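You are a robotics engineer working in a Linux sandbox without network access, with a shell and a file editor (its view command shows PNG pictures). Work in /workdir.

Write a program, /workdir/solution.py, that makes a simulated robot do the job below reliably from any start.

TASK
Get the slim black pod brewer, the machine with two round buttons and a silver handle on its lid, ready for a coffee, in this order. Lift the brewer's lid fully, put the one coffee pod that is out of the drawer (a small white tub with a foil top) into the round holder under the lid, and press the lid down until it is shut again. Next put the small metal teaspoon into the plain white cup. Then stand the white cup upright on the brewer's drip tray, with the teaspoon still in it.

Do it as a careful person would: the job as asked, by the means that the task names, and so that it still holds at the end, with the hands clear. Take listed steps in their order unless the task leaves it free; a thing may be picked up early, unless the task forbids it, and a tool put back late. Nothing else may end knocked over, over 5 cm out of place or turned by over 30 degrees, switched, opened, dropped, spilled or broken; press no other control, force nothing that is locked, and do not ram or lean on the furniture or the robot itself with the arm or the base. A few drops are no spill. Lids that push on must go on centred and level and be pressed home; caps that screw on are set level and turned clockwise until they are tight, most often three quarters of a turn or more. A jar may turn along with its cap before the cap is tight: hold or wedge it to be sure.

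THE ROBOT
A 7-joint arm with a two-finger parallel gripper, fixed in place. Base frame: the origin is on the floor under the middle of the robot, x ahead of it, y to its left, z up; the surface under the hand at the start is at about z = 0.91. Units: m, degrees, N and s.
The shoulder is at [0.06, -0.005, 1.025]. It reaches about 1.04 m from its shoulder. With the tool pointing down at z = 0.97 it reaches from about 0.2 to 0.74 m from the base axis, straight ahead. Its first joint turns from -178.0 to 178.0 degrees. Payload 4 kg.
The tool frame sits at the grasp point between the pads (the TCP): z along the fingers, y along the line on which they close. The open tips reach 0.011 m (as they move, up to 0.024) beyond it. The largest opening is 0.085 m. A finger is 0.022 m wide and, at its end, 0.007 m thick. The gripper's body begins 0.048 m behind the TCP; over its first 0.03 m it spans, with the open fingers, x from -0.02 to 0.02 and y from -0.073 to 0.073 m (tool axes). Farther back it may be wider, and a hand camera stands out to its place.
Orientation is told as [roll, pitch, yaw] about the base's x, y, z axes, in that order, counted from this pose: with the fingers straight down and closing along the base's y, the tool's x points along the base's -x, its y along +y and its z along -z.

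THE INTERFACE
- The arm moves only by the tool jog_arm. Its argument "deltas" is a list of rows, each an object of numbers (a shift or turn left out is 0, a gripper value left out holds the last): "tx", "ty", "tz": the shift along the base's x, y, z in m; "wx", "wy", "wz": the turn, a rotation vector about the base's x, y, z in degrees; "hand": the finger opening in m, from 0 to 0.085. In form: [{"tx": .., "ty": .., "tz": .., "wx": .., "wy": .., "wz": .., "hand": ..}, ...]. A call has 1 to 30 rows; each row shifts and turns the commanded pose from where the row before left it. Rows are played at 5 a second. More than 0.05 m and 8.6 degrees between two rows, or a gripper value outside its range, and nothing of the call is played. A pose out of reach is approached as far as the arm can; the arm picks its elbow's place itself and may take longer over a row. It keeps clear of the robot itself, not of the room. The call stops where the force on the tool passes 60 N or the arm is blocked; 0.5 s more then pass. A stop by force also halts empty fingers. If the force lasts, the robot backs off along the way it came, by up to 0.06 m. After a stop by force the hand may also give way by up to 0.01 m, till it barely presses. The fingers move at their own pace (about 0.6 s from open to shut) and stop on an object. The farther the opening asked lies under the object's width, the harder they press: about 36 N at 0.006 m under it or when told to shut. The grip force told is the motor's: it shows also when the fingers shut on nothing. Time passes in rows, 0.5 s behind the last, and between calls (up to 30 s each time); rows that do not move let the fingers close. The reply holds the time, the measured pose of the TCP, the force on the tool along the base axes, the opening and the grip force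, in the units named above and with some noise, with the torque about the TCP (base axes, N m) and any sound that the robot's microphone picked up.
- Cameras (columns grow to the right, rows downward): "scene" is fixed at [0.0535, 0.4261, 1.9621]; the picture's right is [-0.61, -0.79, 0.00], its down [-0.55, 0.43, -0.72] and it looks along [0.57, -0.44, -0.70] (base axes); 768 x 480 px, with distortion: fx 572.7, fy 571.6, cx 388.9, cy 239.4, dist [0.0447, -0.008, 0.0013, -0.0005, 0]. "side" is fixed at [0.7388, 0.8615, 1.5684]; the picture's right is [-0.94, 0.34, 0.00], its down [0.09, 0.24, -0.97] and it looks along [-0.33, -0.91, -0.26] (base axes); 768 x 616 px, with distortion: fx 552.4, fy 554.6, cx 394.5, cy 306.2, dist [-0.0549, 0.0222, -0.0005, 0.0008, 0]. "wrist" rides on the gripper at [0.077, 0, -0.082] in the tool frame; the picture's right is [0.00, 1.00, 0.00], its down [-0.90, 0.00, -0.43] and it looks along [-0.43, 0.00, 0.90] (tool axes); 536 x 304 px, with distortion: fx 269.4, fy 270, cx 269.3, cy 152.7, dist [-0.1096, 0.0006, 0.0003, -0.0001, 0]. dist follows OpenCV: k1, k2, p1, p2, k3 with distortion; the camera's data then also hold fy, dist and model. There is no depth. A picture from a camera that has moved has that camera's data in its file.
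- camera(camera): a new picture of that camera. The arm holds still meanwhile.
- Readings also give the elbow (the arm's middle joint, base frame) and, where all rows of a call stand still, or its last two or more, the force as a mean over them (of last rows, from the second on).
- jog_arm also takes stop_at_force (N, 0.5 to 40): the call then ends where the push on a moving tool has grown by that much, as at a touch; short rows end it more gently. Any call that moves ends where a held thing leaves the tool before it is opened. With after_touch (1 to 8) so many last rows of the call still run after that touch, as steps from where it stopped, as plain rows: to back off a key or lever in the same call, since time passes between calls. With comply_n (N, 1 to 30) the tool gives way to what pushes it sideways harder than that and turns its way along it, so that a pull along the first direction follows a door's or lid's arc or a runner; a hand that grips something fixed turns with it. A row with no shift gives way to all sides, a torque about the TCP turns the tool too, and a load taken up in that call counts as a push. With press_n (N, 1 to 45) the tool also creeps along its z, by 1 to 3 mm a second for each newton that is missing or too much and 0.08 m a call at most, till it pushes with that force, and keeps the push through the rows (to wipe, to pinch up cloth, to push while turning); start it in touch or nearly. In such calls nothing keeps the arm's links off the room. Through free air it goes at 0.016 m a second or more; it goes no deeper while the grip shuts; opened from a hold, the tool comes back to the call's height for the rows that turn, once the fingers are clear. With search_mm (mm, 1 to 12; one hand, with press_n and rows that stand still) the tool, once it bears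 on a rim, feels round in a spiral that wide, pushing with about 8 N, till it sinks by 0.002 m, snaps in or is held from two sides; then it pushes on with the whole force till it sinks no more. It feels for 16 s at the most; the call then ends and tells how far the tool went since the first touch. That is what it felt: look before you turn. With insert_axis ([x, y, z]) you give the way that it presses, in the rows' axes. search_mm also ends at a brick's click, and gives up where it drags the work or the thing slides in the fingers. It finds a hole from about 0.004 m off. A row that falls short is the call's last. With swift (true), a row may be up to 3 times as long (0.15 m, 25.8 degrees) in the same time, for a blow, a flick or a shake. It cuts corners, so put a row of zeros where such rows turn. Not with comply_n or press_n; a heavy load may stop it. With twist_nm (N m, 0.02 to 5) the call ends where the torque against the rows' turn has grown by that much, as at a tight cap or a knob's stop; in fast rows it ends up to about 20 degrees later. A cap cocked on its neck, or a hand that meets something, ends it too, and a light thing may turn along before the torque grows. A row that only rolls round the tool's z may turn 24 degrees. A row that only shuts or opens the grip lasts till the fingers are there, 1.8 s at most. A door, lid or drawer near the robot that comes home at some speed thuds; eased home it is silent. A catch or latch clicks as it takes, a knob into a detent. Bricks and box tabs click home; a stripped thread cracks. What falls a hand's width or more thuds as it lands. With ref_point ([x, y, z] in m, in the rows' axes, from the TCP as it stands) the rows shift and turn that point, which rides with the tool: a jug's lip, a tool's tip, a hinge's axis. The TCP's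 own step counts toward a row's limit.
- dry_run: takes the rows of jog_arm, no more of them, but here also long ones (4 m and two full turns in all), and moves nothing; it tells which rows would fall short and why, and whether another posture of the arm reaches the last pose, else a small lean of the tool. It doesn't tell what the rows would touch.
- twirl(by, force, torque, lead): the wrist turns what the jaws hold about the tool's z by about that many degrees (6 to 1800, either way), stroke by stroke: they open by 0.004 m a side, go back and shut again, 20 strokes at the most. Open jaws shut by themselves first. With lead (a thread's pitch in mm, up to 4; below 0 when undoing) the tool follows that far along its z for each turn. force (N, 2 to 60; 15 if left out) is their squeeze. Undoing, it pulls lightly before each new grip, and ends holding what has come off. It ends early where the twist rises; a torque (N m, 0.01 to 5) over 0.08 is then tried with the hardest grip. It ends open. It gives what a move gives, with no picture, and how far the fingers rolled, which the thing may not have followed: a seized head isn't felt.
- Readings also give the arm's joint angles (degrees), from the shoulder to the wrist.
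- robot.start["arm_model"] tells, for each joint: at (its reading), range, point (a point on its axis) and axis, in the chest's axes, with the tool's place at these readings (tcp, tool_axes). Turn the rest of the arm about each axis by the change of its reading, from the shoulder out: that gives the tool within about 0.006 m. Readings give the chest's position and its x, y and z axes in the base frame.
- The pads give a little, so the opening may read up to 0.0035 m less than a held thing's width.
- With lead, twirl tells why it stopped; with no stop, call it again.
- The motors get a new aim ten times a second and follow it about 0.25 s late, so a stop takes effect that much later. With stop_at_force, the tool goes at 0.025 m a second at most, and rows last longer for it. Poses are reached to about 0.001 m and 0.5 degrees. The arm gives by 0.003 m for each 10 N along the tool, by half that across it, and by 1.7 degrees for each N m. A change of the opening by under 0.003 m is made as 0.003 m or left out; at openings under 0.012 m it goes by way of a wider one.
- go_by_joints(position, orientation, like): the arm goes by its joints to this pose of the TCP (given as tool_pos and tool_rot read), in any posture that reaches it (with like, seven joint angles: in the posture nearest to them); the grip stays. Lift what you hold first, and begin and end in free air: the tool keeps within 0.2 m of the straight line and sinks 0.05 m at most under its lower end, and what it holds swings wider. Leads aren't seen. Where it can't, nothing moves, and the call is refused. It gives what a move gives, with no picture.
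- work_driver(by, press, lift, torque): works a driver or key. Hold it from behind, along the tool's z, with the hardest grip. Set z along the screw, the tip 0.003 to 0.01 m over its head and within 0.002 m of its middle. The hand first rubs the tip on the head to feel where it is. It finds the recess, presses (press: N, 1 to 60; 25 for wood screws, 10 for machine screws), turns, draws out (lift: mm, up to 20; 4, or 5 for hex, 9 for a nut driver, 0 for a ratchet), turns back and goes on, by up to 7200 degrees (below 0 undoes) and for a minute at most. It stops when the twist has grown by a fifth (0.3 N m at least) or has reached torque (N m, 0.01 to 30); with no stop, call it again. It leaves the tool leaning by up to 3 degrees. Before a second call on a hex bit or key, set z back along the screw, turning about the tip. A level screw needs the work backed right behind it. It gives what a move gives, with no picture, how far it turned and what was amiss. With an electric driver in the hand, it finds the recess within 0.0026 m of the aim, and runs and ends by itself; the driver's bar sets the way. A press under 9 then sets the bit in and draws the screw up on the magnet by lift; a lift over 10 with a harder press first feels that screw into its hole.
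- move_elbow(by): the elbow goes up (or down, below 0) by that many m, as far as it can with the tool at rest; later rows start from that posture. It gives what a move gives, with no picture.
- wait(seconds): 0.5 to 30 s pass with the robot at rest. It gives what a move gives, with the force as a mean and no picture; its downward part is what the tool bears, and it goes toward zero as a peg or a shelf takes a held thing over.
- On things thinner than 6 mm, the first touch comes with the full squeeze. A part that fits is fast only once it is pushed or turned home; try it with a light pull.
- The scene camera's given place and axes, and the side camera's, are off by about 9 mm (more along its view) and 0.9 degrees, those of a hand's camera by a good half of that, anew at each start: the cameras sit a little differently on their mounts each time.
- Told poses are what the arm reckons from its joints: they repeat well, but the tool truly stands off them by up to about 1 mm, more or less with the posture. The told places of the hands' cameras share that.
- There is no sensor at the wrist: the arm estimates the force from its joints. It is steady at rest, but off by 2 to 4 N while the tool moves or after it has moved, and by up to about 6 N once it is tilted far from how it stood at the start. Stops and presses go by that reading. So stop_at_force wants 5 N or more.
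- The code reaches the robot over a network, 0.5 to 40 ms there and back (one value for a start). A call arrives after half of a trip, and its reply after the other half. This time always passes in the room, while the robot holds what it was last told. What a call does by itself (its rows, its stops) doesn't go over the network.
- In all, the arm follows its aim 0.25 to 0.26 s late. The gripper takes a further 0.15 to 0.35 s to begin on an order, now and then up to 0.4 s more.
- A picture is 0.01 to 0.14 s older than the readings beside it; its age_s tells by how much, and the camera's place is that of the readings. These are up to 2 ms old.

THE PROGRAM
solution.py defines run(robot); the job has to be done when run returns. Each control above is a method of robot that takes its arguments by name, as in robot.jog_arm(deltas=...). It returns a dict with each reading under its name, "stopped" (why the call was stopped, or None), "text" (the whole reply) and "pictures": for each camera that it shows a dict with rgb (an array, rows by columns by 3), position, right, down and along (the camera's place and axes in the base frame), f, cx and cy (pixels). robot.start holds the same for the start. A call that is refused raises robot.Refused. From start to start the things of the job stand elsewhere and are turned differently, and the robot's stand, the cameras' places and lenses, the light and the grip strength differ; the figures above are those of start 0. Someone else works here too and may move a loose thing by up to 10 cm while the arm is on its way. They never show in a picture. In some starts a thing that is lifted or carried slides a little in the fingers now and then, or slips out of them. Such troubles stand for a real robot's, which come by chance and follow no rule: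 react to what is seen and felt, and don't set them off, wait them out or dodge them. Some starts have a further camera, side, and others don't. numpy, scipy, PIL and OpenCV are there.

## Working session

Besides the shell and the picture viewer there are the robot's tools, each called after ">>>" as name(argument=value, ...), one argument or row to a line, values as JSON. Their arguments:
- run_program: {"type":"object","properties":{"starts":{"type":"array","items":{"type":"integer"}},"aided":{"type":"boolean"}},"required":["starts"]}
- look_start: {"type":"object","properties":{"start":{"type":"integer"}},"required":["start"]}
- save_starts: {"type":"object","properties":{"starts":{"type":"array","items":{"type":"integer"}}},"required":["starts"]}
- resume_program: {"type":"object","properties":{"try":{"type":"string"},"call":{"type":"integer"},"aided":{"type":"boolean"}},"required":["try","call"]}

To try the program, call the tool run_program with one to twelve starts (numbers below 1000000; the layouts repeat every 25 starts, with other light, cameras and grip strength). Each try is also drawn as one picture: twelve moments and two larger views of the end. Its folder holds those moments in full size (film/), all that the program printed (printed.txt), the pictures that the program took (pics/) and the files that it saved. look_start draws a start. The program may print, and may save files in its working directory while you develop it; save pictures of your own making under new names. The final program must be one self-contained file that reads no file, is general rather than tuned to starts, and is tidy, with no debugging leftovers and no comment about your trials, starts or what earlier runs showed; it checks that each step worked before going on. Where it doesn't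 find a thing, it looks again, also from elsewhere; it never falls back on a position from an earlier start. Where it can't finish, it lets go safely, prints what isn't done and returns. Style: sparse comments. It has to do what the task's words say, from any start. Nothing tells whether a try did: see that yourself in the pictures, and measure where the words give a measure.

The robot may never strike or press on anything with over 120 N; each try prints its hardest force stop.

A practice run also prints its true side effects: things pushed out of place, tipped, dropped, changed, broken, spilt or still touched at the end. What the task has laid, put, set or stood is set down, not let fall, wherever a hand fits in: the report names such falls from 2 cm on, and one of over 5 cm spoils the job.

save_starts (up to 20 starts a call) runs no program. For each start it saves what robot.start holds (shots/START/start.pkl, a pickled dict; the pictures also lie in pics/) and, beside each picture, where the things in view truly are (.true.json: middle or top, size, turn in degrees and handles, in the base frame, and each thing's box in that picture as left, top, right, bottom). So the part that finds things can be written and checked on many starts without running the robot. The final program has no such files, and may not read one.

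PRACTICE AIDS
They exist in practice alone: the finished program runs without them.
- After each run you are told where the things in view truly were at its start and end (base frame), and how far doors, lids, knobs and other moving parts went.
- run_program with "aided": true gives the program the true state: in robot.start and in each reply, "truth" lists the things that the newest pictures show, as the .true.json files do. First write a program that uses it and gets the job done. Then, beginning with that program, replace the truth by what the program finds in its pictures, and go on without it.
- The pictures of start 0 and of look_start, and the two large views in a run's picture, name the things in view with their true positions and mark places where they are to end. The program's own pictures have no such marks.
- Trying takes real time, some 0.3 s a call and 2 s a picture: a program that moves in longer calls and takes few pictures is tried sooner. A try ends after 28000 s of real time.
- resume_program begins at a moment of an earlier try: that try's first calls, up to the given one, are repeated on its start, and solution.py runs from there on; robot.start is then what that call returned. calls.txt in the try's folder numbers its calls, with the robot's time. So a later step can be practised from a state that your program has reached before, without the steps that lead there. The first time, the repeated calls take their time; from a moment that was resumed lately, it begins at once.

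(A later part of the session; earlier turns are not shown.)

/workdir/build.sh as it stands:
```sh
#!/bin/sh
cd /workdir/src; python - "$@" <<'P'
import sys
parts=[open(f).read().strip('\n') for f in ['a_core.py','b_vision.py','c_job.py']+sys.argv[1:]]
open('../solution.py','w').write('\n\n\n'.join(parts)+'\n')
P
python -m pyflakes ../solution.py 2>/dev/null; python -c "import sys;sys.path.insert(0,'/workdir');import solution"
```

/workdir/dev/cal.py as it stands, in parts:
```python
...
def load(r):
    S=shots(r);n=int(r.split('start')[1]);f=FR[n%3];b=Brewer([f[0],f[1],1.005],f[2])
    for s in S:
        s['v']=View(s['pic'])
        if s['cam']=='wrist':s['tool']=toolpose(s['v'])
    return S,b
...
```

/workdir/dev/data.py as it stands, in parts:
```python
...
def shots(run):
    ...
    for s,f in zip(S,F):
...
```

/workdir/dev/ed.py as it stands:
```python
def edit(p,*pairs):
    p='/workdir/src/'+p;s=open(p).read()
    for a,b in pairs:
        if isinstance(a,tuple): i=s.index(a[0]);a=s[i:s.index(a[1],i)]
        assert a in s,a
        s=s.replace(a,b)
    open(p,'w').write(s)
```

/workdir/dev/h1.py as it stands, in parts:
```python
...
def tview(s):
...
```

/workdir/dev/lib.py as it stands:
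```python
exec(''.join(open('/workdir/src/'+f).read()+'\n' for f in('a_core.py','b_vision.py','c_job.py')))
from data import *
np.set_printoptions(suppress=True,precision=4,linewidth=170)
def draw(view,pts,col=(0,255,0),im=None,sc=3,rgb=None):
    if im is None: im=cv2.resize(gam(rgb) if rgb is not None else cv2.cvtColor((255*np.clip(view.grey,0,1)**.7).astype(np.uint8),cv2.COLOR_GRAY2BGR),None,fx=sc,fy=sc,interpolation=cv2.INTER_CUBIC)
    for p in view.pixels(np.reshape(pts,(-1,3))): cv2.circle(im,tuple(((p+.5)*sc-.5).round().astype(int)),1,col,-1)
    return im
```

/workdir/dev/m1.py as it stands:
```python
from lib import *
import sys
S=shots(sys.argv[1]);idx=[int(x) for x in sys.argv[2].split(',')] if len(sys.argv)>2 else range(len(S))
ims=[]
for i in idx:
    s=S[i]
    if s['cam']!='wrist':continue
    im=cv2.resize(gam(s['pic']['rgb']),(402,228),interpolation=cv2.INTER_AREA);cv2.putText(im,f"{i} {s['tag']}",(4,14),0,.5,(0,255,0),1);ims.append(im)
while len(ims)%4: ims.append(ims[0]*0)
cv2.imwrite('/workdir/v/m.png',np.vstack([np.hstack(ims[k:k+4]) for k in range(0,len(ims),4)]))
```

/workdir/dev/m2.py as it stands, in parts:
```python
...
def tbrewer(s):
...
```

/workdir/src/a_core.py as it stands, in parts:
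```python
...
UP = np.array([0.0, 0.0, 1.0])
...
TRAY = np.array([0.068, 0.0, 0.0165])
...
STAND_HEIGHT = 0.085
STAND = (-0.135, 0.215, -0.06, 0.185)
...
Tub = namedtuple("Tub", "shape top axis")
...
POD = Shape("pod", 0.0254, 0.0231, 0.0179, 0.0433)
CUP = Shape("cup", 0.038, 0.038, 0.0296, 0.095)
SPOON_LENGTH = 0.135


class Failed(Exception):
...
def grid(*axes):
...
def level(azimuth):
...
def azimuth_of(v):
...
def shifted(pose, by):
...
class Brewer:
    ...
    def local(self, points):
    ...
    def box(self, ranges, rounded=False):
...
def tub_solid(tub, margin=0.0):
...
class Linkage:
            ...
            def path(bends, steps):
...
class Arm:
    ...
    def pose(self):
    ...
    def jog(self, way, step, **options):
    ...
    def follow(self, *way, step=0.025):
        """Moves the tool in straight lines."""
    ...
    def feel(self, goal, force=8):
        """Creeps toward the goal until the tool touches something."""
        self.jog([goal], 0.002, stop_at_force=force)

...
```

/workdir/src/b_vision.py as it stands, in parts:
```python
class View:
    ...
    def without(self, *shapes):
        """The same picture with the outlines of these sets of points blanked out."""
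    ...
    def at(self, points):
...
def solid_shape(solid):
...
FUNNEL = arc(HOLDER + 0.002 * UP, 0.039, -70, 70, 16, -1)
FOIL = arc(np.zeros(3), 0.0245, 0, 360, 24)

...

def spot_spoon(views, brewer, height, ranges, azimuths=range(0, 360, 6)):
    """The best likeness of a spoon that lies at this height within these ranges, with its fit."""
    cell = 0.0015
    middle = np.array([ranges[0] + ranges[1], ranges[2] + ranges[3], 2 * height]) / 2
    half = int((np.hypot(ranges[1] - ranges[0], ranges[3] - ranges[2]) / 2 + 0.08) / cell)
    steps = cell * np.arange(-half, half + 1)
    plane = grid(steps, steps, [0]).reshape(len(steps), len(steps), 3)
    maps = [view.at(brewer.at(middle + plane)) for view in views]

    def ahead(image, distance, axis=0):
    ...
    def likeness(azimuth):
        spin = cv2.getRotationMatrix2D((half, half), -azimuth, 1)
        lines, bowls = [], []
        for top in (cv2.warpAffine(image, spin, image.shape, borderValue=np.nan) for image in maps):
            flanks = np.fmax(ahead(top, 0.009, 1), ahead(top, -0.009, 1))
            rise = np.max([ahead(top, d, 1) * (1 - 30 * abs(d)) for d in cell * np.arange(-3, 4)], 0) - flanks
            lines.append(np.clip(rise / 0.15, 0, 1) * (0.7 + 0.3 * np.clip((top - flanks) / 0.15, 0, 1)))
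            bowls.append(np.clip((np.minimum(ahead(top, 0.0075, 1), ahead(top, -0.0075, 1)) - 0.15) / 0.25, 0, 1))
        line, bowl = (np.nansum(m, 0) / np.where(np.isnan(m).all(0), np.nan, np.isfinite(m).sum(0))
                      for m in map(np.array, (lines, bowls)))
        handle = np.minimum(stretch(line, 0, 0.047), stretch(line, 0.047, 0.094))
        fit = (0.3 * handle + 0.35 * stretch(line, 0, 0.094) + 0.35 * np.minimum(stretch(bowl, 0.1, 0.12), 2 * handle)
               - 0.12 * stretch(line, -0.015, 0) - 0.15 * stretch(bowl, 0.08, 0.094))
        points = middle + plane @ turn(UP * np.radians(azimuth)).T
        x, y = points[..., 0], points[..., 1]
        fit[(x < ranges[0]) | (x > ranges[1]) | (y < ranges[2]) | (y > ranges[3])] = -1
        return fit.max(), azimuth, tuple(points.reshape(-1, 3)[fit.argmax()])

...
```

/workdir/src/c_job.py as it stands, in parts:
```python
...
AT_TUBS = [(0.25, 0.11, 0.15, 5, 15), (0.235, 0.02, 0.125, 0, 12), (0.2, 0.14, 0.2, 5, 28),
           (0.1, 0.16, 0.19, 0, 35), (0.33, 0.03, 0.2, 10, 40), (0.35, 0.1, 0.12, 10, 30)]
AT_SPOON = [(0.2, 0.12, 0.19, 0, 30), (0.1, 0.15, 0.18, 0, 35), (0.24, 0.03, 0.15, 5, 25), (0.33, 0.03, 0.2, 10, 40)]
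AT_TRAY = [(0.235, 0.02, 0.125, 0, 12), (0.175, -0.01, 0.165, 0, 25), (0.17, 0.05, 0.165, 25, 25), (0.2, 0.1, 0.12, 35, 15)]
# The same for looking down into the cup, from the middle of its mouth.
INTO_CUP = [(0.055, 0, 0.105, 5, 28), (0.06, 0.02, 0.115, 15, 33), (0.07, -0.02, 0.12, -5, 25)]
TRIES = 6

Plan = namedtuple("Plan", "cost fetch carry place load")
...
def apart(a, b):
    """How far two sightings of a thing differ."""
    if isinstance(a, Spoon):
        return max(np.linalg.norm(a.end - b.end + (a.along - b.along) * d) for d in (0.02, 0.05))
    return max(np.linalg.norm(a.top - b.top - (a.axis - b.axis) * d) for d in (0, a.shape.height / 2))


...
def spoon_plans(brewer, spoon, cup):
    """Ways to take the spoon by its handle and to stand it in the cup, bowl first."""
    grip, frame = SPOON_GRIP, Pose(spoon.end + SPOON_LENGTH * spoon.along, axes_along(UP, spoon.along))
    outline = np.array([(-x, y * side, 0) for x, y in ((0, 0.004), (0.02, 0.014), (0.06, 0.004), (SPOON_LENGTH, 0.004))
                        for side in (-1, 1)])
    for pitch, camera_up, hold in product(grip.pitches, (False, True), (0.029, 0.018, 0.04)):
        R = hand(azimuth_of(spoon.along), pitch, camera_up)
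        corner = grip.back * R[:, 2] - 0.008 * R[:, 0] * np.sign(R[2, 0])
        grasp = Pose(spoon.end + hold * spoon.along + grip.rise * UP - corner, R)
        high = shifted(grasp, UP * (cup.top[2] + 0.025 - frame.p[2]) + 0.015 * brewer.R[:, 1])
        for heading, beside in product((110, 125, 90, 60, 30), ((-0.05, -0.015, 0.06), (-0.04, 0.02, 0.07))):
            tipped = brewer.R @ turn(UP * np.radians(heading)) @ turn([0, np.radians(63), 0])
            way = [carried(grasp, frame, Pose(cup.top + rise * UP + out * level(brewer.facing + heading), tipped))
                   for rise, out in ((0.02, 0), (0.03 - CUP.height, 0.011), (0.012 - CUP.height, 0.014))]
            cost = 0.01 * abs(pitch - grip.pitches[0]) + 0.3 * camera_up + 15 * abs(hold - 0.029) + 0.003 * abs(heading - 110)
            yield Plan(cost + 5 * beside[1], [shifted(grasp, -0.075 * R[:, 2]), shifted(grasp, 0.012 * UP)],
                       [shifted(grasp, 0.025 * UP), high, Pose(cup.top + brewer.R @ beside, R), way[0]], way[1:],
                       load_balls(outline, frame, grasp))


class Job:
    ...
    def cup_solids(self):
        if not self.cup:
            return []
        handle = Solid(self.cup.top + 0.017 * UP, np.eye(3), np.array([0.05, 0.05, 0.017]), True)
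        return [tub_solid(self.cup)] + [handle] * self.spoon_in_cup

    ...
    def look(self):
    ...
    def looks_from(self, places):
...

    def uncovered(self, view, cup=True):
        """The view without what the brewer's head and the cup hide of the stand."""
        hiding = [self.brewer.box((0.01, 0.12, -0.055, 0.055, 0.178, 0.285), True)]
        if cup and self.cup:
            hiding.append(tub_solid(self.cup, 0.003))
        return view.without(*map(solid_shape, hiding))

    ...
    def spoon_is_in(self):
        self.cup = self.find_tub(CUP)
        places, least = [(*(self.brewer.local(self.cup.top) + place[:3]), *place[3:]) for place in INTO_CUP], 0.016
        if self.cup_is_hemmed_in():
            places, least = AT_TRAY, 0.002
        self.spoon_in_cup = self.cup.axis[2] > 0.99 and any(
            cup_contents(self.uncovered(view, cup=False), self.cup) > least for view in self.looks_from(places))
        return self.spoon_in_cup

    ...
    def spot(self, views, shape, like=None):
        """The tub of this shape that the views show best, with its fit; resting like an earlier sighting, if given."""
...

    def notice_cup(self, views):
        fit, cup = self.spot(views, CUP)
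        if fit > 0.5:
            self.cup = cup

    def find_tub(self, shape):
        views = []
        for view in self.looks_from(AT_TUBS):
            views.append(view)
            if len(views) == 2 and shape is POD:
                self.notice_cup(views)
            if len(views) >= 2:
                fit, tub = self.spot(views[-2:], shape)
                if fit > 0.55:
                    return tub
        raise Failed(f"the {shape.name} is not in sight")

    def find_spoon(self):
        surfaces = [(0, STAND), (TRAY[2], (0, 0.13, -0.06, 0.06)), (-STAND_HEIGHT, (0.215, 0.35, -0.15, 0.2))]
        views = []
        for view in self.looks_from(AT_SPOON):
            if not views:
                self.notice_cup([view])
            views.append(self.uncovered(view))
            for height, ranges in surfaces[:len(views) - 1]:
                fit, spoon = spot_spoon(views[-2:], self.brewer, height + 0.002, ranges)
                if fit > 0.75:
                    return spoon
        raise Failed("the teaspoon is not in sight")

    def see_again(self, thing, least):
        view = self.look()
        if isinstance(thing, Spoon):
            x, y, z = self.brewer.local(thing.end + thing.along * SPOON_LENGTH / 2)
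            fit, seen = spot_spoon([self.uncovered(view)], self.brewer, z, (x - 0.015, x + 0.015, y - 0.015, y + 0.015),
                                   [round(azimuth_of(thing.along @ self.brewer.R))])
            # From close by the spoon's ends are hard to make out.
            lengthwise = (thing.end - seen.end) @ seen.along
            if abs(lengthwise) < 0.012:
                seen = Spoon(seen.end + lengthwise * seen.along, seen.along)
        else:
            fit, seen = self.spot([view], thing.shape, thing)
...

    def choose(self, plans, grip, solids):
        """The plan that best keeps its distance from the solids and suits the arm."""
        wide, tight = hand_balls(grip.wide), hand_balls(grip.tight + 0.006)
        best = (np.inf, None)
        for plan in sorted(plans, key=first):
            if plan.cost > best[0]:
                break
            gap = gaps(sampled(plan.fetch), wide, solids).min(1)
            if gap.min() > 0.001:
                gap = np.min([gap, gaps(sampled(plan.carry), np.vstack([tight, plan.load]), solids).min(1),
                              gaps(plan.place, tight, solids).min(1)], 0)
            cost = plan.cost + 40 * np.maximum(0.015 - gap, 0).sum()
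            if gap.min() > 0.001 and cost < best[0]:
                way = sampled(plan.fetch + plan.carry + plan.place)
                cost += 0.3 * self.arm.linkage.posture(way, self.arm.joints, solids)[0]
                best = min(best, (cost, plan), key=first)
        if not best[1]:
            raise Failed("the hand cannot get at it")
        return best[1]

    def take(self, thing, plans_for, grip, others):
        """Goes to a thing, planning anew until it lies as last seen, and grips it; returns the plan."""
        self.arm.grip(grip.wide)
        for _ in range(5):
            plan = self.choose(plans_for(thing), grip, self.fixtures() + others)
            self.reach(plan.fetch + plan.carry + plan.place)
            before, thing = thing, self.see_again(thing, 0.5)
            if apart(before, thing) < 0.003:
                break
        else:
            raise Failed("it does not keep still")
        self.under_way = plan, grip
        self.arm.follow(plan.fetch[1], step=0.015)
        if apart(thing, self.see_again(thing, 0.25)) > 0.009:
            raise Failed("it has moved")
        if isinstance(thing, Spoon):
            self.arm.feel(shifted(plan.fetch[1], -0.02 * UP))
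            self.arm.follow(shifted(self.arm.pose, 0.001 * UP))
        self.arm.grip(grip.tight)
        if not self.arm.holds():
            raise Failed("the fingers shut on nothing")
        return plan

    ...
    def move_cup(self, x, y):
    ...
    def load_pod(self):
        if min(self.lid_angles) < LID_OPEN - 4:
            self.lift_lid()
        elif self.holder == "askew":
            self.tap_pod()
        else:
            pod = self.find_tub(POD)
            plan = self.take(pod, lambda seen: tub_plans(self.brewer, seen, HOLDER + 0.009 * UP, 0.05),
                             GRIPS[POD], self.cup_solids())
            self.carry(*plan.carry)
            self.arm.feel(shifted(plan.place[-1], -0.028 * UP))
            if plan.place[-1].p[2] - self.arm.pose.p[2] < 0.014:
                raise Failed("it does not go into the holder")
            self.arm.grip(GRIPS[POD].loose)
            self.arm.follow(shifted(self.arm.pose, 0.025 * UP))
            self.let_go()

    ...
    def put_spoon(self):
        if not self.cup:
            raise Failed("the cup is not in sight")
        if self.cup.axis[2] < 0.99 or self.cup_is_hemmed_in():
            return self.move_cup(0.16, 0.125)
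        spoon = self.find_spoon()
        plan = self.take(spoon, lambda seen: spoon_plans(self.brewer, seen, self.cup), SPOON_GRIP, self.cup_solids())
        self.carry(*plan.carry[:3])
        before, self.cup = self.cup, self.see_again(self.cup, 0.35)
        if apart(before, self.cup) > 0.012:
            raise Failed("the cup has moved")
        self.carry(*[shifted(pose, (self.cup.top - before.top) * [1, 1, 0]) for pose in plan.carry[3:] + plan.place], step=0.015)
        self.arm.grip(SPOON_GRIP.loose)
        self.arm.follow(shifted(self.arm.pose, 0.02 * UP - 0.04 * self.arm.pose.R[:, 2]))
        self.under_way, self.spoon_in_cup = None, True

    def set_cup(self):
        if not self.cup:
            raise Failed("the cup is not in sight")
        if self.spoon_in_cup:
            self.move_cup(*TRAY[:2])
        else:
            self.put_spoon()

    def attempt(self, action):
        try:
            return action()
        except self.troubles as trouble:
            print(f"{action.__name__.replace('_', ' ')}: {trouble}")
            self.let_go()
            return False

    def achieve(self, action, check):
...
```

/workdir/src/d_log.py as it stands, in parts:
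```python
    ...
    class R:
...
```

```bash
cd /workdir && python dev/summ.py 015; awk '/^put_spoon/{f=1} f' runs/015_start12/log.txt | grep -v 'go_ ' | cut -c1-140 | head -64; grep -B9 -A5 'fell short' runs/015_start0/log.txt | cut -c1-150
```

```text
015_start0 170.3 find lift load <load_pod ('the arm fell short')> shut put 0.035 set 0.00175 0.00327
       {'t pod': '[0.066 0.001 0.224] 19 0', 'spoon': '[ 0.071 -0.018  0.083] 27 67', 'e cup': '[0.064 0.001 0.064] 0 0', 'r lid': '-0.0'}
015_start4 203.5 find lift load shut put 0.051 set 0.000442 0.00137 0.00733
       {'t pod': '[0.064 0.    0.224] 9 0', 'spoon': '[ 0.075 -0.016  0.082] 40 66', 'e cup': '[ 0.064 -0.001  0.064] 15 0', 'r lid': '-0.0'}
015_start5 195.7 find lift load shut put 0.0459 set 0 0.0066
       {'t pod': '[ 0.065 -0.     0.224] 6 0', 'spoon': '[ 0.068 -0.019  0.084] 15 68', 'e cup': '[0.065 0.001 0.064] 15 0', 'r lid': '-0.0'}
015_start6 157.9 find lift load shut put 0.0578 set 0.0446
       {'t pod': '[0.066 0.    0.224] 6 0', 'spoon': '[ 0.079 -0.01   0.083] 55 66', 'e cup': '[ 0.062 -0.001  0.064] 5 0', 'r lid': '-0.0'}
015_start9 170.3 find lift load shut put 0.0503 set 0 0.00407
       {'t pod': '[0.065 0.    0.224] 8 0', 'spoon': '[ 0.069 -0.018  0.083] 28 67', 'e cup': '[0.063 0.001 0.064] 0 0', 'r lid': '-0.0'}
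015_start12 259.9 find lift load shut put <put_spoon ('the cup is not in sight')> 0.00265 0.00242 0.00019 put <put_spoon ('stopped in row 11: the held thing left the tool;> 0.00201 0.00139 0 put <put_spoon ('the teaspoon is not in sight')> 0.00295 0.00156 0 put <put_spoon ('the teaspoon is not in sight')> 0 0.000691 0 put <put_spoon ('the teaspoon is not in sight')> 0.00215 0.00329 0 put <put_spoon ('the teaspoon is not in sight')> 0.00232 0.00295 0
       {'t pod': '[0.065 0.    0.224] 6 0', 'spoon': '[ 0.354  0.021 -0.082] -180 180', 'e cup': '[0.088 0.113 0.048] 0 0', 'r lid': '-0.0'}
015_start18 165.9 find lift load shut put 0.0356 set 0 0.00779
       {'t pod': '[0.066 0.    0.224] 15 0', 'spoon': '[ 0.074 -0.017  0.083] 28 66', 'e cup': '[ 0.064 -0.001  0.064] 1 0', 'r lid': '-0.0'}
015_start19 208.8 find <stand_at ('it is out of reach')> lift load shut put 0.0508 set 0.0115
       {'t pod': '[ 0.066 -0.001  0.224] 10 0', 'spoon': '[ 0.074 -0.016  0.083] 44 67', 'e cup': '[ 0.063 -0.001  0.064] 15 0', 'r lid': '-0.0'}
015_start20 199.2 find lift load shut put 0.0482 set 0 0.00159 0.0401
       {'t pod': '[ 0.066 -0.     0.224] 5 0', 'spoon': '[ 0.068 -0.019  0.083] 16 66', 'e cup': '[ 0.063 -0.001  0.064] 16 0', 'r lid': '-0.0'}
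put_spoon cpu 9
  !! put_spoon Failed('the cup is not in sight')
spoon_is_in cpu 9
    follow jog 96.3 [0.247 0.112 0.151] w 0.0851 F [-1. -0.  3.] q [  71.   25.   -1.   98.   66.   99. -128.]  
    pic 13 wrist
    follow jog 97.5 [0.23  0.021 0.127] w 0.0851 F [ 0. -1.  3.] q [  67.   40.    3.   79.   68.  100. -123.]  
    pic 14 wrist
  = spot_tub 0.737 cup([0.088 0.113 0.049] [0. 0. 1.])
    follow jog 99.6 [0.144 0.114 0.202] w 0.0851 F [0. 0. 1.] q [  56.   13.    0.   92.   62.   87. -106.]  
    pic 15 wrist
  = cup_contents 0.00265
    pic 16 wrist
  = cup_contents 0.00242
    follow jog 103.8 [0.158 0.094 0.216] w 0.0851 F [ 1. -0.  1.] q [  58.   22.    2.   79.   62.   99. -107.]  
    pic 17 wrist
  = cup_contents 0.00019
  = spoon_is_in False
put_spoon cpu 9
    follow jog 104.8 [0.196 0.122 0.192] w 0.0851 F [-0. -0.  2.] q [  60.   17.   -2.   88.   57.   96. -110.]  
    pic 18 wrist
  = spot_tub 0.842 cup([0.088 0.113 0.049] [0. 0. 1.])
    follow jog 106.7 [0.094 0.151 0.183] w 0.0851 F [1. 1. 1.] q [  48.   10.    3.   93.   55.   82. -100.]  
    pic 19 wrist
  = spot_spoon 0.757 spoon([0.008 0.18  0.004] 11)
    take jog 110.7 [0.095 0.15  0.183] w 0.0343 F [1. 1. 1.] q [  48.   10.    3.   93.   55.   82. -100.]  
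  = choose plan(0.10 az 101 pitch 71)
    follow jog 114.8 [0.01  0.167 0.097] w 0.0343 F [-0. -0. -0.] q [   4.   18.   17.   79.  -23.   78. -109.]  
    pic 20 wrist
  = spot_spoon 0.581 spoon([0.011 0.173 0.004] 10)
    follow jog 116.4 [0.015 0.142 0.037] w 0.0343 F [-2. -0.  0.] q [   6.   21.   15.   85.  -24.   68. -108.]  
    pic 21 wrist
  = spot_spoon 0.532 spoon([0.01  0.172 0.004] 6)
    feel jog 119.2 [0.014 0.143 0.025] w 0.0343 F [-1. -0.  1.] q [   6.   21.   15.   86.  -25.   66. -107.] stopped in row 10: the force o
    follow jog 119.9 [0.015 0.143 0.027] w 0.0343 F [-1.  0.  0.] q [   6.   21.   15.   87.  -25.   66. -107.]  
    take jog 121.0 [0.015 0.144 0.027] w 0.0099 F [-1.  0.  2.] q [   6.   21.   15.   86.  -25.   66. -107.]  
        * teaspoon [0.016 0.135 0.003] 11 1
    follow jog 123.5 [0.049 0.131 0.166] w 0.0099 F [-0. -2.  1.] q [   9.   17.   16.   67.  -21.   88. -119.]  
        * teaspoon [0.051 0.123 0.142] 12 0
    pic 22 wrist
  = spot_tub 0.476 cup([0.088 0.113 0.048] [0. 0. 1.])
    follow jog 126.4 [0.096 0.088 0.218] w 0.0000 F [-2. -3.  2.] q [-14.  16.  10. 105. -86.  86. -60.] stopped in row 11: the held thing l
        * dark roast pod [0.065 0.    0.224] 6 0
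        * teaspoon [ 0.252  0.091 -0.005] -166 107
        * coffee cup [0.088 0.113 0.048] 0 0
        * pod brewer ([0.679, 0.135, 1.131], -135.0, 0)
  !! put_spoon Failed('stopped in row 11: the held thing left the tool; the commanded pose is now the measured one')
    let_go jog 127.5 [0.096 0.088 0.218] w 0.0249 F [-2. -2.  1.] q [-13.  16.  10. 105. -86.  86. -60.]  thud
        * teaspoon [ 0.354  0.021 -0.082] -180 180
    let_go jog 129.0 [0.067 0.162 0.229] w 0.0249 F [-0. -3.  0.] q [-22.  16.  14. 103. -81.  97. -60.]  
spoon_is_in cpu 13
    looks_from jog 141.3 [0.245 0.113 0.151] w 0.0851 F [ 0. -0.  2.] q [  73.   25.    1.   98.   65.   99. -128.]  
    pic 23 wrist
    follow jog 142.7 [0.23  0.022 0.128] w 0.0851 F [-1. -0.  1.] q [  68.   40.    5.   79.   67.   99. -122.]  
    pic 24 wrist
  = spot_tub 0.738 cup([0.088 0.113 0.049] [0. 0. 1.])
    follow jog 144.6 [0.144 0.114 0.201] w 0.0851 F [-1.  1.  2.] q [  58.   13.    2.   93.   62.   86. -106.]  
    pic 25 wrist
  = cup_contents 0.00201
    pic 26 wrist
  = cup_contents 0.00139
    follow jog 148.7 [0.158 0.094 0.217] w 0.0851 F [ 1. -1.  2.] q [  57.   23.    1.   78.   62.  100. -107.]  
    pic 27 wrist
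  = cup_contents 0
  = spoon_is_in False
    follow jog 41.5 [0.073 0.001 0.319] w 0.0415 F [-2.  2.  1.] q [ 54.  27.   9.  67.  75.  84. -92.]  
        * dark roast pod [0.064 0.001 0.291] 0 0
    feel jog 48.0 [0.074 0.001 0.266] w 0.0415 F [-1.  2.  8.] q [  54.   28.   10.   75.   76.   82. -102.]  
        * dark roast pod [0.064 0.001 0.239] 0 0
    feel jog 48.7 [0.074 0.001 0.266] w 0.0415 F [-0.  3. 11.] q [  55.   28.   10.   75.   76.   82. -102.]  
        * dark roast pod [0.064 0.001 0.239] 0 1
    load_pod jog 50.2 [0.074 0.001 0.266] w 0.0500 F [-2.  1.  2.] q [  55.   28.   10.   75.   76.   82. -102.]  
        * dark roast pod [0.066 0.001 0.224] 19 0
    follow jog 50.9 [0.073 0.001 0.285] w 0.0500 F [-2.  1.  0.] q [ 54.  27.  10.  72.  76.  83. -98.]  
  !! load_pod Failed('the arm fell short')
    let_go jog 53.0 [0.151 0.009 0.3  ] w 0.0500 F [-0.  2.  3.] q [ 62.  28.   8.  69.  75.  93. -97.]  
pod_is_in cpu 4
lid_is_up cpu 4
    follow jog 54.1 [0.191 0.002 0.361] w 0.0500 F [-0.  1.  0.] q [ 66.  30.   9.  53.  76. 100. -85.]  
    looks_from jog 55.2 [0.191 0.002 0.362] w 0.0853 F [-1.  1.  0.] q [ 66.  30.   9.  53.  76. 100. -85.]  
```

```bash
cd /workdir && grep -n 'coffee cup\|spot_tub' runs/015_start12/log.txt | head -12; grep -B3 -A6 'cup \[0.088' runs/015_start12/log.txt | head -12 | cut -c1-140; cd dev; python m1.py 015_start12 7,8,18,19,20,21,22,23,28,29,30,31
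```

```text
3:        * coffee cup [0.145 0.135 0.048] 0 0
39:        * coffee cup [0.088 0.113 0.048] 0 0
41:  = spot_tub 0.447 cup([0.146 0.135 0.049] [0. 0. 1.])
42:  = spot_tub 0.344 cup([0.13  0.133 0.036] [-0.99 -0.14  0.09])
43:  = spot_tub 0.85 pod([0.09  0.    0.039] [0. 0. 1.])
48:  = spot_tub 0.889 pod([0.091 0.    0.039] [0. 0. 1.])
51:  = spot_tub 0.696 pod([0.091 0.    0.039] [0. 0. 1.])
103:  = spot_tub 0.737 cup([0.088 0.113 0.049] [0. 0. 1.])
118:  = spot_tub 0.842 cup([0.088 0.113 0.049] [0. 0. 1.])
137:  = spot_tub 0.476 cup([0.088 0.113 0.048] [0. 0. 1.])
141:        * coffee cup [0.088 0.113 0.048] 0 0
156:  = spot_tub 0.738 cup([0.088 0.113 0.049] [0. 0. 1.])
    follow jog 24.7 [0.248 0.113 0.153] w 0.0847 F [1. 0. 3.] q [  73.   24.    0.   98.   66.   99. -127.]  
    pic 7 wrist
    follow jog 25.9 [0.233 0.022 0.127] w 0.0847 F [-2. -1.  2.] q [  68.   40.    4.   79.   67.  100. -122.]  
        * coffee cup [0.088 0.113 0.048] 0 0
    pic 8 wrist
  = spot_tub 0.447 cup([0.146 0.135 0.049] [0. 0. 1.])
  = spot_tub 0.344 cup([0.13  0.133 0.036] [-0.99 -0.14  0.09])
  = spot_tub 0.85 pod([0.09  0.    0.039] [0. 0. 1.])
    take jog 31.0 [0.234 0.022 0.127] w 0.0700 F [-2. -2.  1.] q [  68.   39.    4.   80.   67.   99. -122.]  
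  = choose plan(0.10 az 6 pitch 11)
--
    follow jog 126.4 [0.096 0.088 0.218] w 0.0000 F [-2. -3.  2.] q [-14.  16.  10. 105. -86.  86. -60.] stopped in row 11: the held thing l
```

View /workdir/v/m.png

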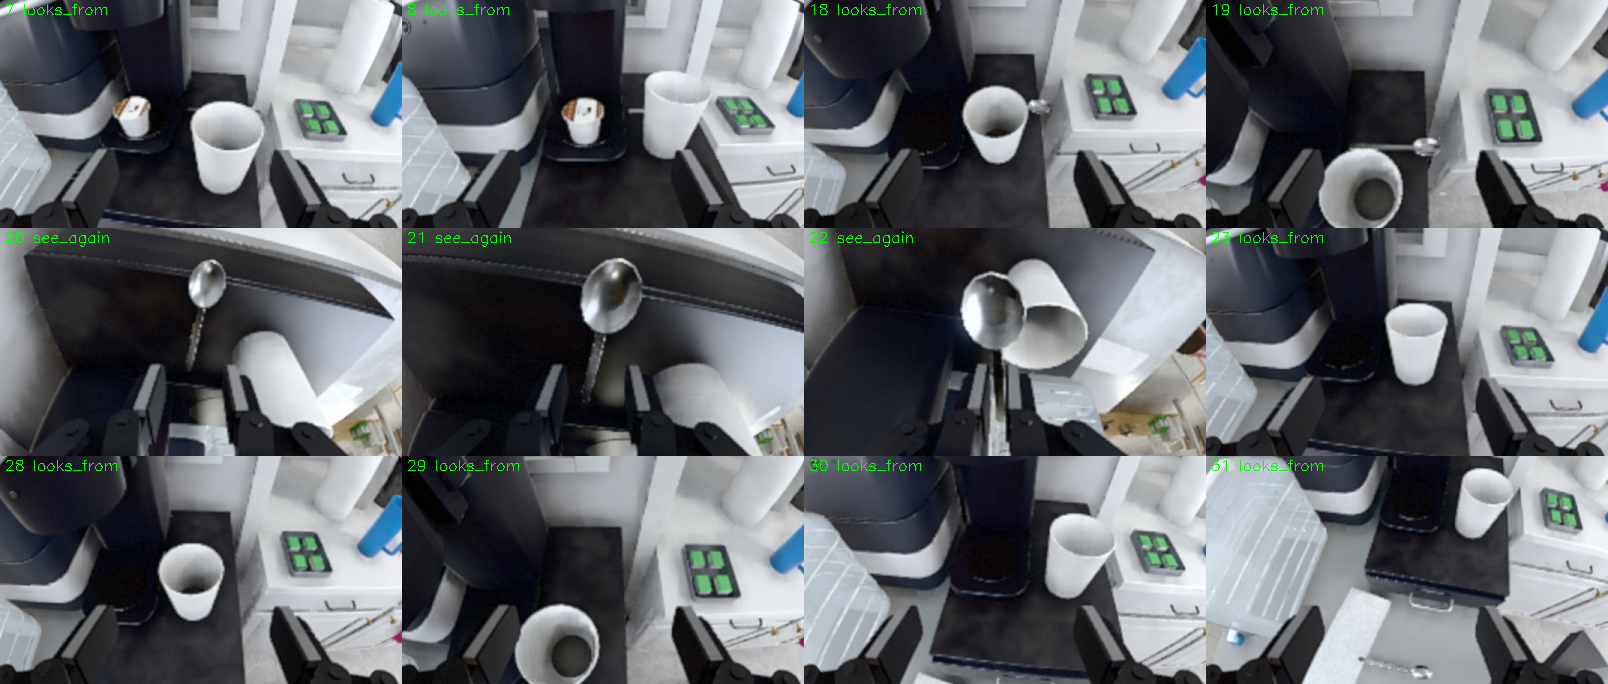

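```bash
cd /workdir/dev && cat > s1.py <<'E'
from h1 import *
def ev(S,idx,ranges=STAND,h=0.002,az=range(0,360,6)):
    s=S[idx[-1]];b=tbrewer(s);t=s['truth']['coffee cup'];cup=Tub(CUP,np.array(t['centre'])+[0,0,.0475],UP)
    V=[tview(S[i]).without(solid_shape(b.box((0.01,0.12,-0.055,0.055,0.178,0.285),True)),solid_shape(tub_solid(cup,.003))) for i in idx]
    f,sp=spot_spoon(V,b,h,ranges,az);t=s['truth']['teaspoon']
    return round(float(f),2),(1000*(b.local(sp.end+sp.along*.0675)-b.local(np.array(t['centre'])))[:2]).round(),round((azimuth_of(sp.along)-90-t['yaw']+180)%360-180)
if __name__=='__main__':
    S=shots('015_start12')
    for idx in([18,19],[19],[20],[21]): print(idx,ev(S,idx),ev(S,idx,(0,.03,.125,.145)))
    print(ev(S,[31],(0.215,0.45,-.15,.2),-.083))
E
python s1.py
```

```text
[18, 19] (0.74, array([-8., 46.]), 13) (0.64, array([-4.,  8.]), -6)
[19] (0.78, array([-6., 44.]), 10) (0.66, array([-4.,  8.]), -6)
[20] (0.9, array([ 3., -1.]), 0) (0.91, array([3., 1.]), -2)
[21] (0.65, array([29., 50.]), -111) (0.56, array([0., 1.]), 0)
(0.69, array([-119.,   61.]), -180)
```

```bash
cd /workdir/dev && cat > s2.py <<'E'
from h1 import *
import pickle
M=pickle.load(open('m3.pkl','rb'))
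D=[]
for run in RUNS+[os.path.basename(d) for d in sorted(glob.glob('/workdir/runs/01[345]_*'))]:
    S=shots(run);got=[]
    for i,s in enumerate(S):
        if s['cam']!='wrist':continue
        if 'mount' not in s: s['mount']=M[run][0] if isinstance(M[run],tuple) else M[run]
        b=tbrewer(s);p=b.local(np.array(s['p']));t=s['truth']['teaspoon'];c=b.local(np.array(t['centre']));z=np.array(s['R'])[:,2]
        if c[2]>0.01 or s['w']<0.03:continue
        kind=('cart' if c[2]<-.02 and p[0]>.3 else None) if c[2]<-.02 else 'near' if z[2]<-.8 and p[2]<.05 else 'pre' if z[2]<-.8 else 'A' if np.linalg.norm(p-(.2,.12,.19))<.02 else 'B' if np.linalg.norm(p-(.1,.15,.18))<.02 else None
        if kind and kind not in [g[0] for g in got]:
            cup=Tub(CUP,np.array(s['truth']['coffee cup']['centre'])+[0,0,.0475],UP)
            v=tview(s).without(solid_shape(b.box((0.01,0.12,-0.055,0.055,0.178,0.285),True)),solid_shape(tub_solid(cup,.003)))
            got.append((kind,v,b,c,(t['yaw']+90-b.facing)%360,s['pic']['rgb']))
    g={x[0]:x for x in got}
    for k in('AB','B','pre','near','cart'):
        ks=list(k) if k=='AB' else [k]
        if all(x in g for x in ks): D.append((run,k,[g[x][1] for x in ks],*g[ks[-1]][2:]))
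print(len(D),{k:sum(d[1]==k for d in D) for k in('AB','B','pre','near','cart')})
pickle.dump([(r,k,[v.__dict__ for v in V],b.__dict__,c,a,rgb) for r,k,V,b,c,a,rgb in D],open('spoons.pkl','wb'))
ims=[]
for r,k,V,b,c,a,rgb in D:
    if k in('B','pre','cart'):
        P=b.at(c+grid(np.arange(-.03,.03,.001),np.arange(-.09,.09,.001),[0])).reshape(60,180,3);im=(255*np.clip(np.nan_to_num(V[0].at(P),nan=.5),0,1)**.6).astype(np.uint8);ims.append((k,im))
ims=[i for k,i in sorted(ims,key=first)]
while len(ims)%8:ims.append(ims[0]*0)
cv2.imwrite('/workdir/v/m.png',np.vstack([np.hstack(ims[k:k+8]) for k in range(0,len(ims),8)]))
E
python s2.py
```

```text
105 {'AB': 26, 'B': 26, 'pre': 26, 'near': 26, 'cart': 1}
```

View /workdir/v/m.png

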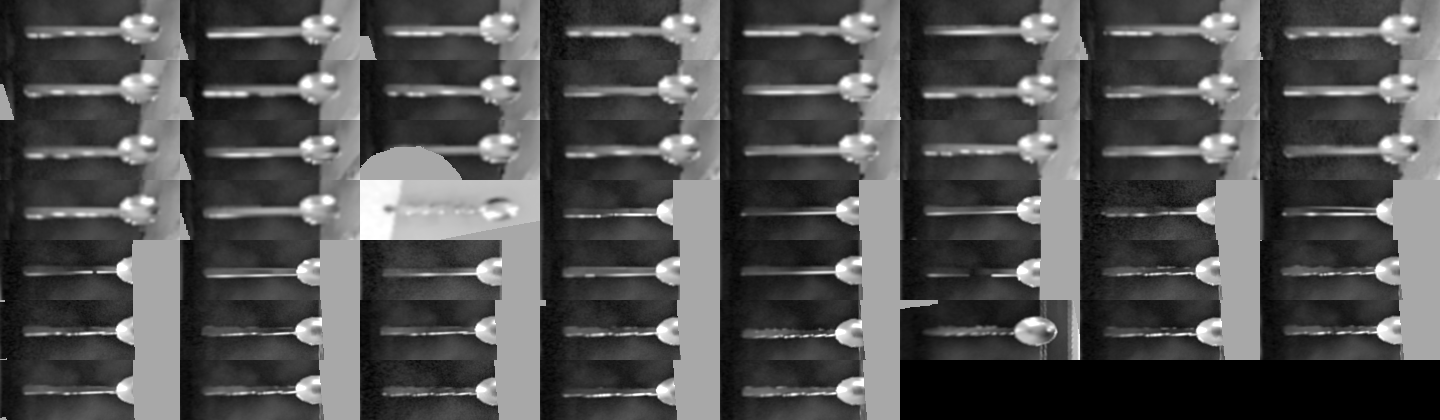

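```bash
cd /workdir/dev && python - <<'E'
from ed import edit
edit('a_core.py',("        self.jog([goal], 0.002, stop_at_force=force)","        self.jog([goal], max(0.002, np.linalg.norm(goal.p - self.pose.p) / 29), stop_at_force=force)"))
edit('b_vision.py',("""        x, y = points[..., 0], points[..., 1]
""","""        x, y, _ = np.moveaxis(points + SPOON_BALANCE * level(azimuth), -1, 0)
"""),("The best likeness of a spoon that lies at this height within these ranges, with its fit.","The best likeness of a spoon that lies at this height and weighs within these ranges, with its fit."))
edit('a_core.py',("SPOON_LENGTH = 0.135\n","SPOON_LENGTH = 0.135\nSPOON_BALANCE = 0.02\n"))
edit('c_job.py',
("AT_TRAY = [(0.235, 0.02, 0.125, 0, 12), (0.175, -0.01, 0.165, 0, 25), (0.17, 0.05, 0.165, 25, 25), (0.2, 0.1, 0.12, 35, 15)]",
 "AT_TRAY = [(0.235, 0.02, 0.125, 0, 12), (0.175, -0.01, 0.165, 0, 25), (0.17, 0.05, 0.165, 25, 25),\n           (0.14, 0.11, 0.15, 50, 25)]"),
("TRIES = 6\n","CUP_SPOT = (0.15, 0.135)\nTRIES = 6\n"),
("""            yield Plan(cost + 5 * beside[1], [shifted(grasp, -0.075 * R[:, 2]), shifted(grasp, 0.012 * UP)],
""","""            yield Plan(cost + 5 * beside[1], [survey, shifted(grasp, 0.012 * UP)],
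"""),
("        high = shifted(grasp, UP","        survey = shifted(grasp, 0.04 * spoon.along - 0.075 * R[:, 2])\n        high = shifted(grasp, UP"),
(("    def notice_cup(self, views):","    def find_spoon(self):"),'''    def notice_cup(self, views):
        fit, cup = self.spot(views, CUP)
        if fit > 0.55:
            self.cup = cup
        return fit > 0.55

    def find_cup(self):
        if not any(self.notice_cup(views) for views in self.pairs_from(AT_TUBS)):
            raise Failed("the cup is not in sight")

    def find_pod(self):
        pod, cup_seen = None, False
        for views in self.pairs_from(AT_TUBS):
            cup_seen = cup_seen or self.notice_cup(views)
            fit, seen = self.spot(views, POD)
            pod = seen if fit > 0.55 else pod
            if pod and cup_seen:
                break
        if not pod:
            raise Failed("the pod is not in sight")
        return pod

'''),
("    def uncovered(self",'''    def pairs_from(self, places):
        views = []
        for view in self.looks_from(places):
            views.append(view)
            if views[1:]:
                yield views[-2:]

    def uncovered(self'''),
("        self.cup = self.find_tub(CUP)\n","        self.find_cup()\n"),("self.find_tub(POD)","self.find_pod()"),
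(("    def find_spoon(self):","    def choose("),'''    def find_spoon(self):
        for k, views in enumerate(self.pairs_from(AT_SPOON)):
            views = [self.uncovered(view) for view in views]
            for height, ranges in SURFACES[:k + 1]:
                fit, spoon = spot_spoon(views, self.brewer, height + 0.002, ranges)
                if fit > 0.75:
                    return spoon
        raise Failed("the teaspoon is not in sight")

    def see_again(self, thing, close=False):
        """The thing as a new picture shows it; from close by, only part of it is in view."""
        view = self.look()
        if isinstance(thing, Spoon):
            x, y, z = self.brewer.local(thing.end + thing.along * (SPOON_LENGTH / 2 + SPOON_BALANCE))
            off, azimuths = (0.015, [round(azimuth_of(thing.along @ self.brewer.R))]) if close else (0.06, AROUND)
            fit, seen = spot_spoon([self.uncovered(view)], self.brewer, z, (x - off, x + off, y - off, y + off), azimuths)
            fit -= 0.2
        else:
            fit, seen = self.spot([view], thing.shape, thing)
        if fit < (0.25 if close else 0.5):
            raise Failed("a thing is no longer where it was seen")
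        return seen

'''),
("self.see_again(thing, 0.5)","self.see_again(thing)"),("self.see_again(thing, 0.25)","self.see_again(thing, close=True)"),("self.see_again(self.cup, 0.35)","self.see_again(self.cup, close=True)"),
("        return max(np.linalg.norm(a.end - b.end + (a.along - b.along) * d) for d in (0.02, 0.05))","        off = a.end - b.end + (a.along - b.along) * 0.03\n        return np.hypot(off @ np.cross(UP, a.along), 0.5 * off @ a.along)"),
("CUP_SPOT =","SURFACES = [(0, STAND), (TRAY[2], (0, 0.13, -0.06, 0.06)), (-STAND_HEIGHT, (0.215, 0.4, -0.15, 0.2))]\nCUP_SPOT ="),
(("        if not self.cup:\n            raise Failed(\"the cup is not in sight\")\n        if self.cup.axis","        spoon = self.find_spoon()"),'''        self.find_cup()
        x, y, _ = self.brewer.local(self.cup.top)
        if self.cup.axis[2] < 0.99 or x < 0.125 or y < 0.11:
            self.move_cup(*CUP_SPOT)
            self.find_cup()
'''),
(("    def set_cup(self):","    def attempt("),'''    def set_cup(self):
        if not (self.spoon_in_cup or self.achieve(self.put_spoon, self.spoon_is_in)):
            raise Failed("the teaspoon is not in the cup")
        if not self.cup:
            self.find_cup()
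        self.move_cup(*TRAY[:2])

'''),
("self.arm.follow(shifted(self.arm.pose, 0.025 * UP))","self.arm.jog([shifted(self.arm.pose, 0.025 * UP)], 0.025)"),
("self.arm.follow(shifted(self.arm.pose, 0.001 * UP))","self.arm.jog([shifted(self.arm.pose, 0.001 * UP)], 0.002)"))
edit('b_vision.py',("azimuths=range(0, 360, 6)","azimuths=AROUND"),("FOIL = arc","AROUND = range(0, 360, 6)\nFOIL = arc"))
E
cd .. && ./build.sh d_log.py
```

```text
(no output)
```

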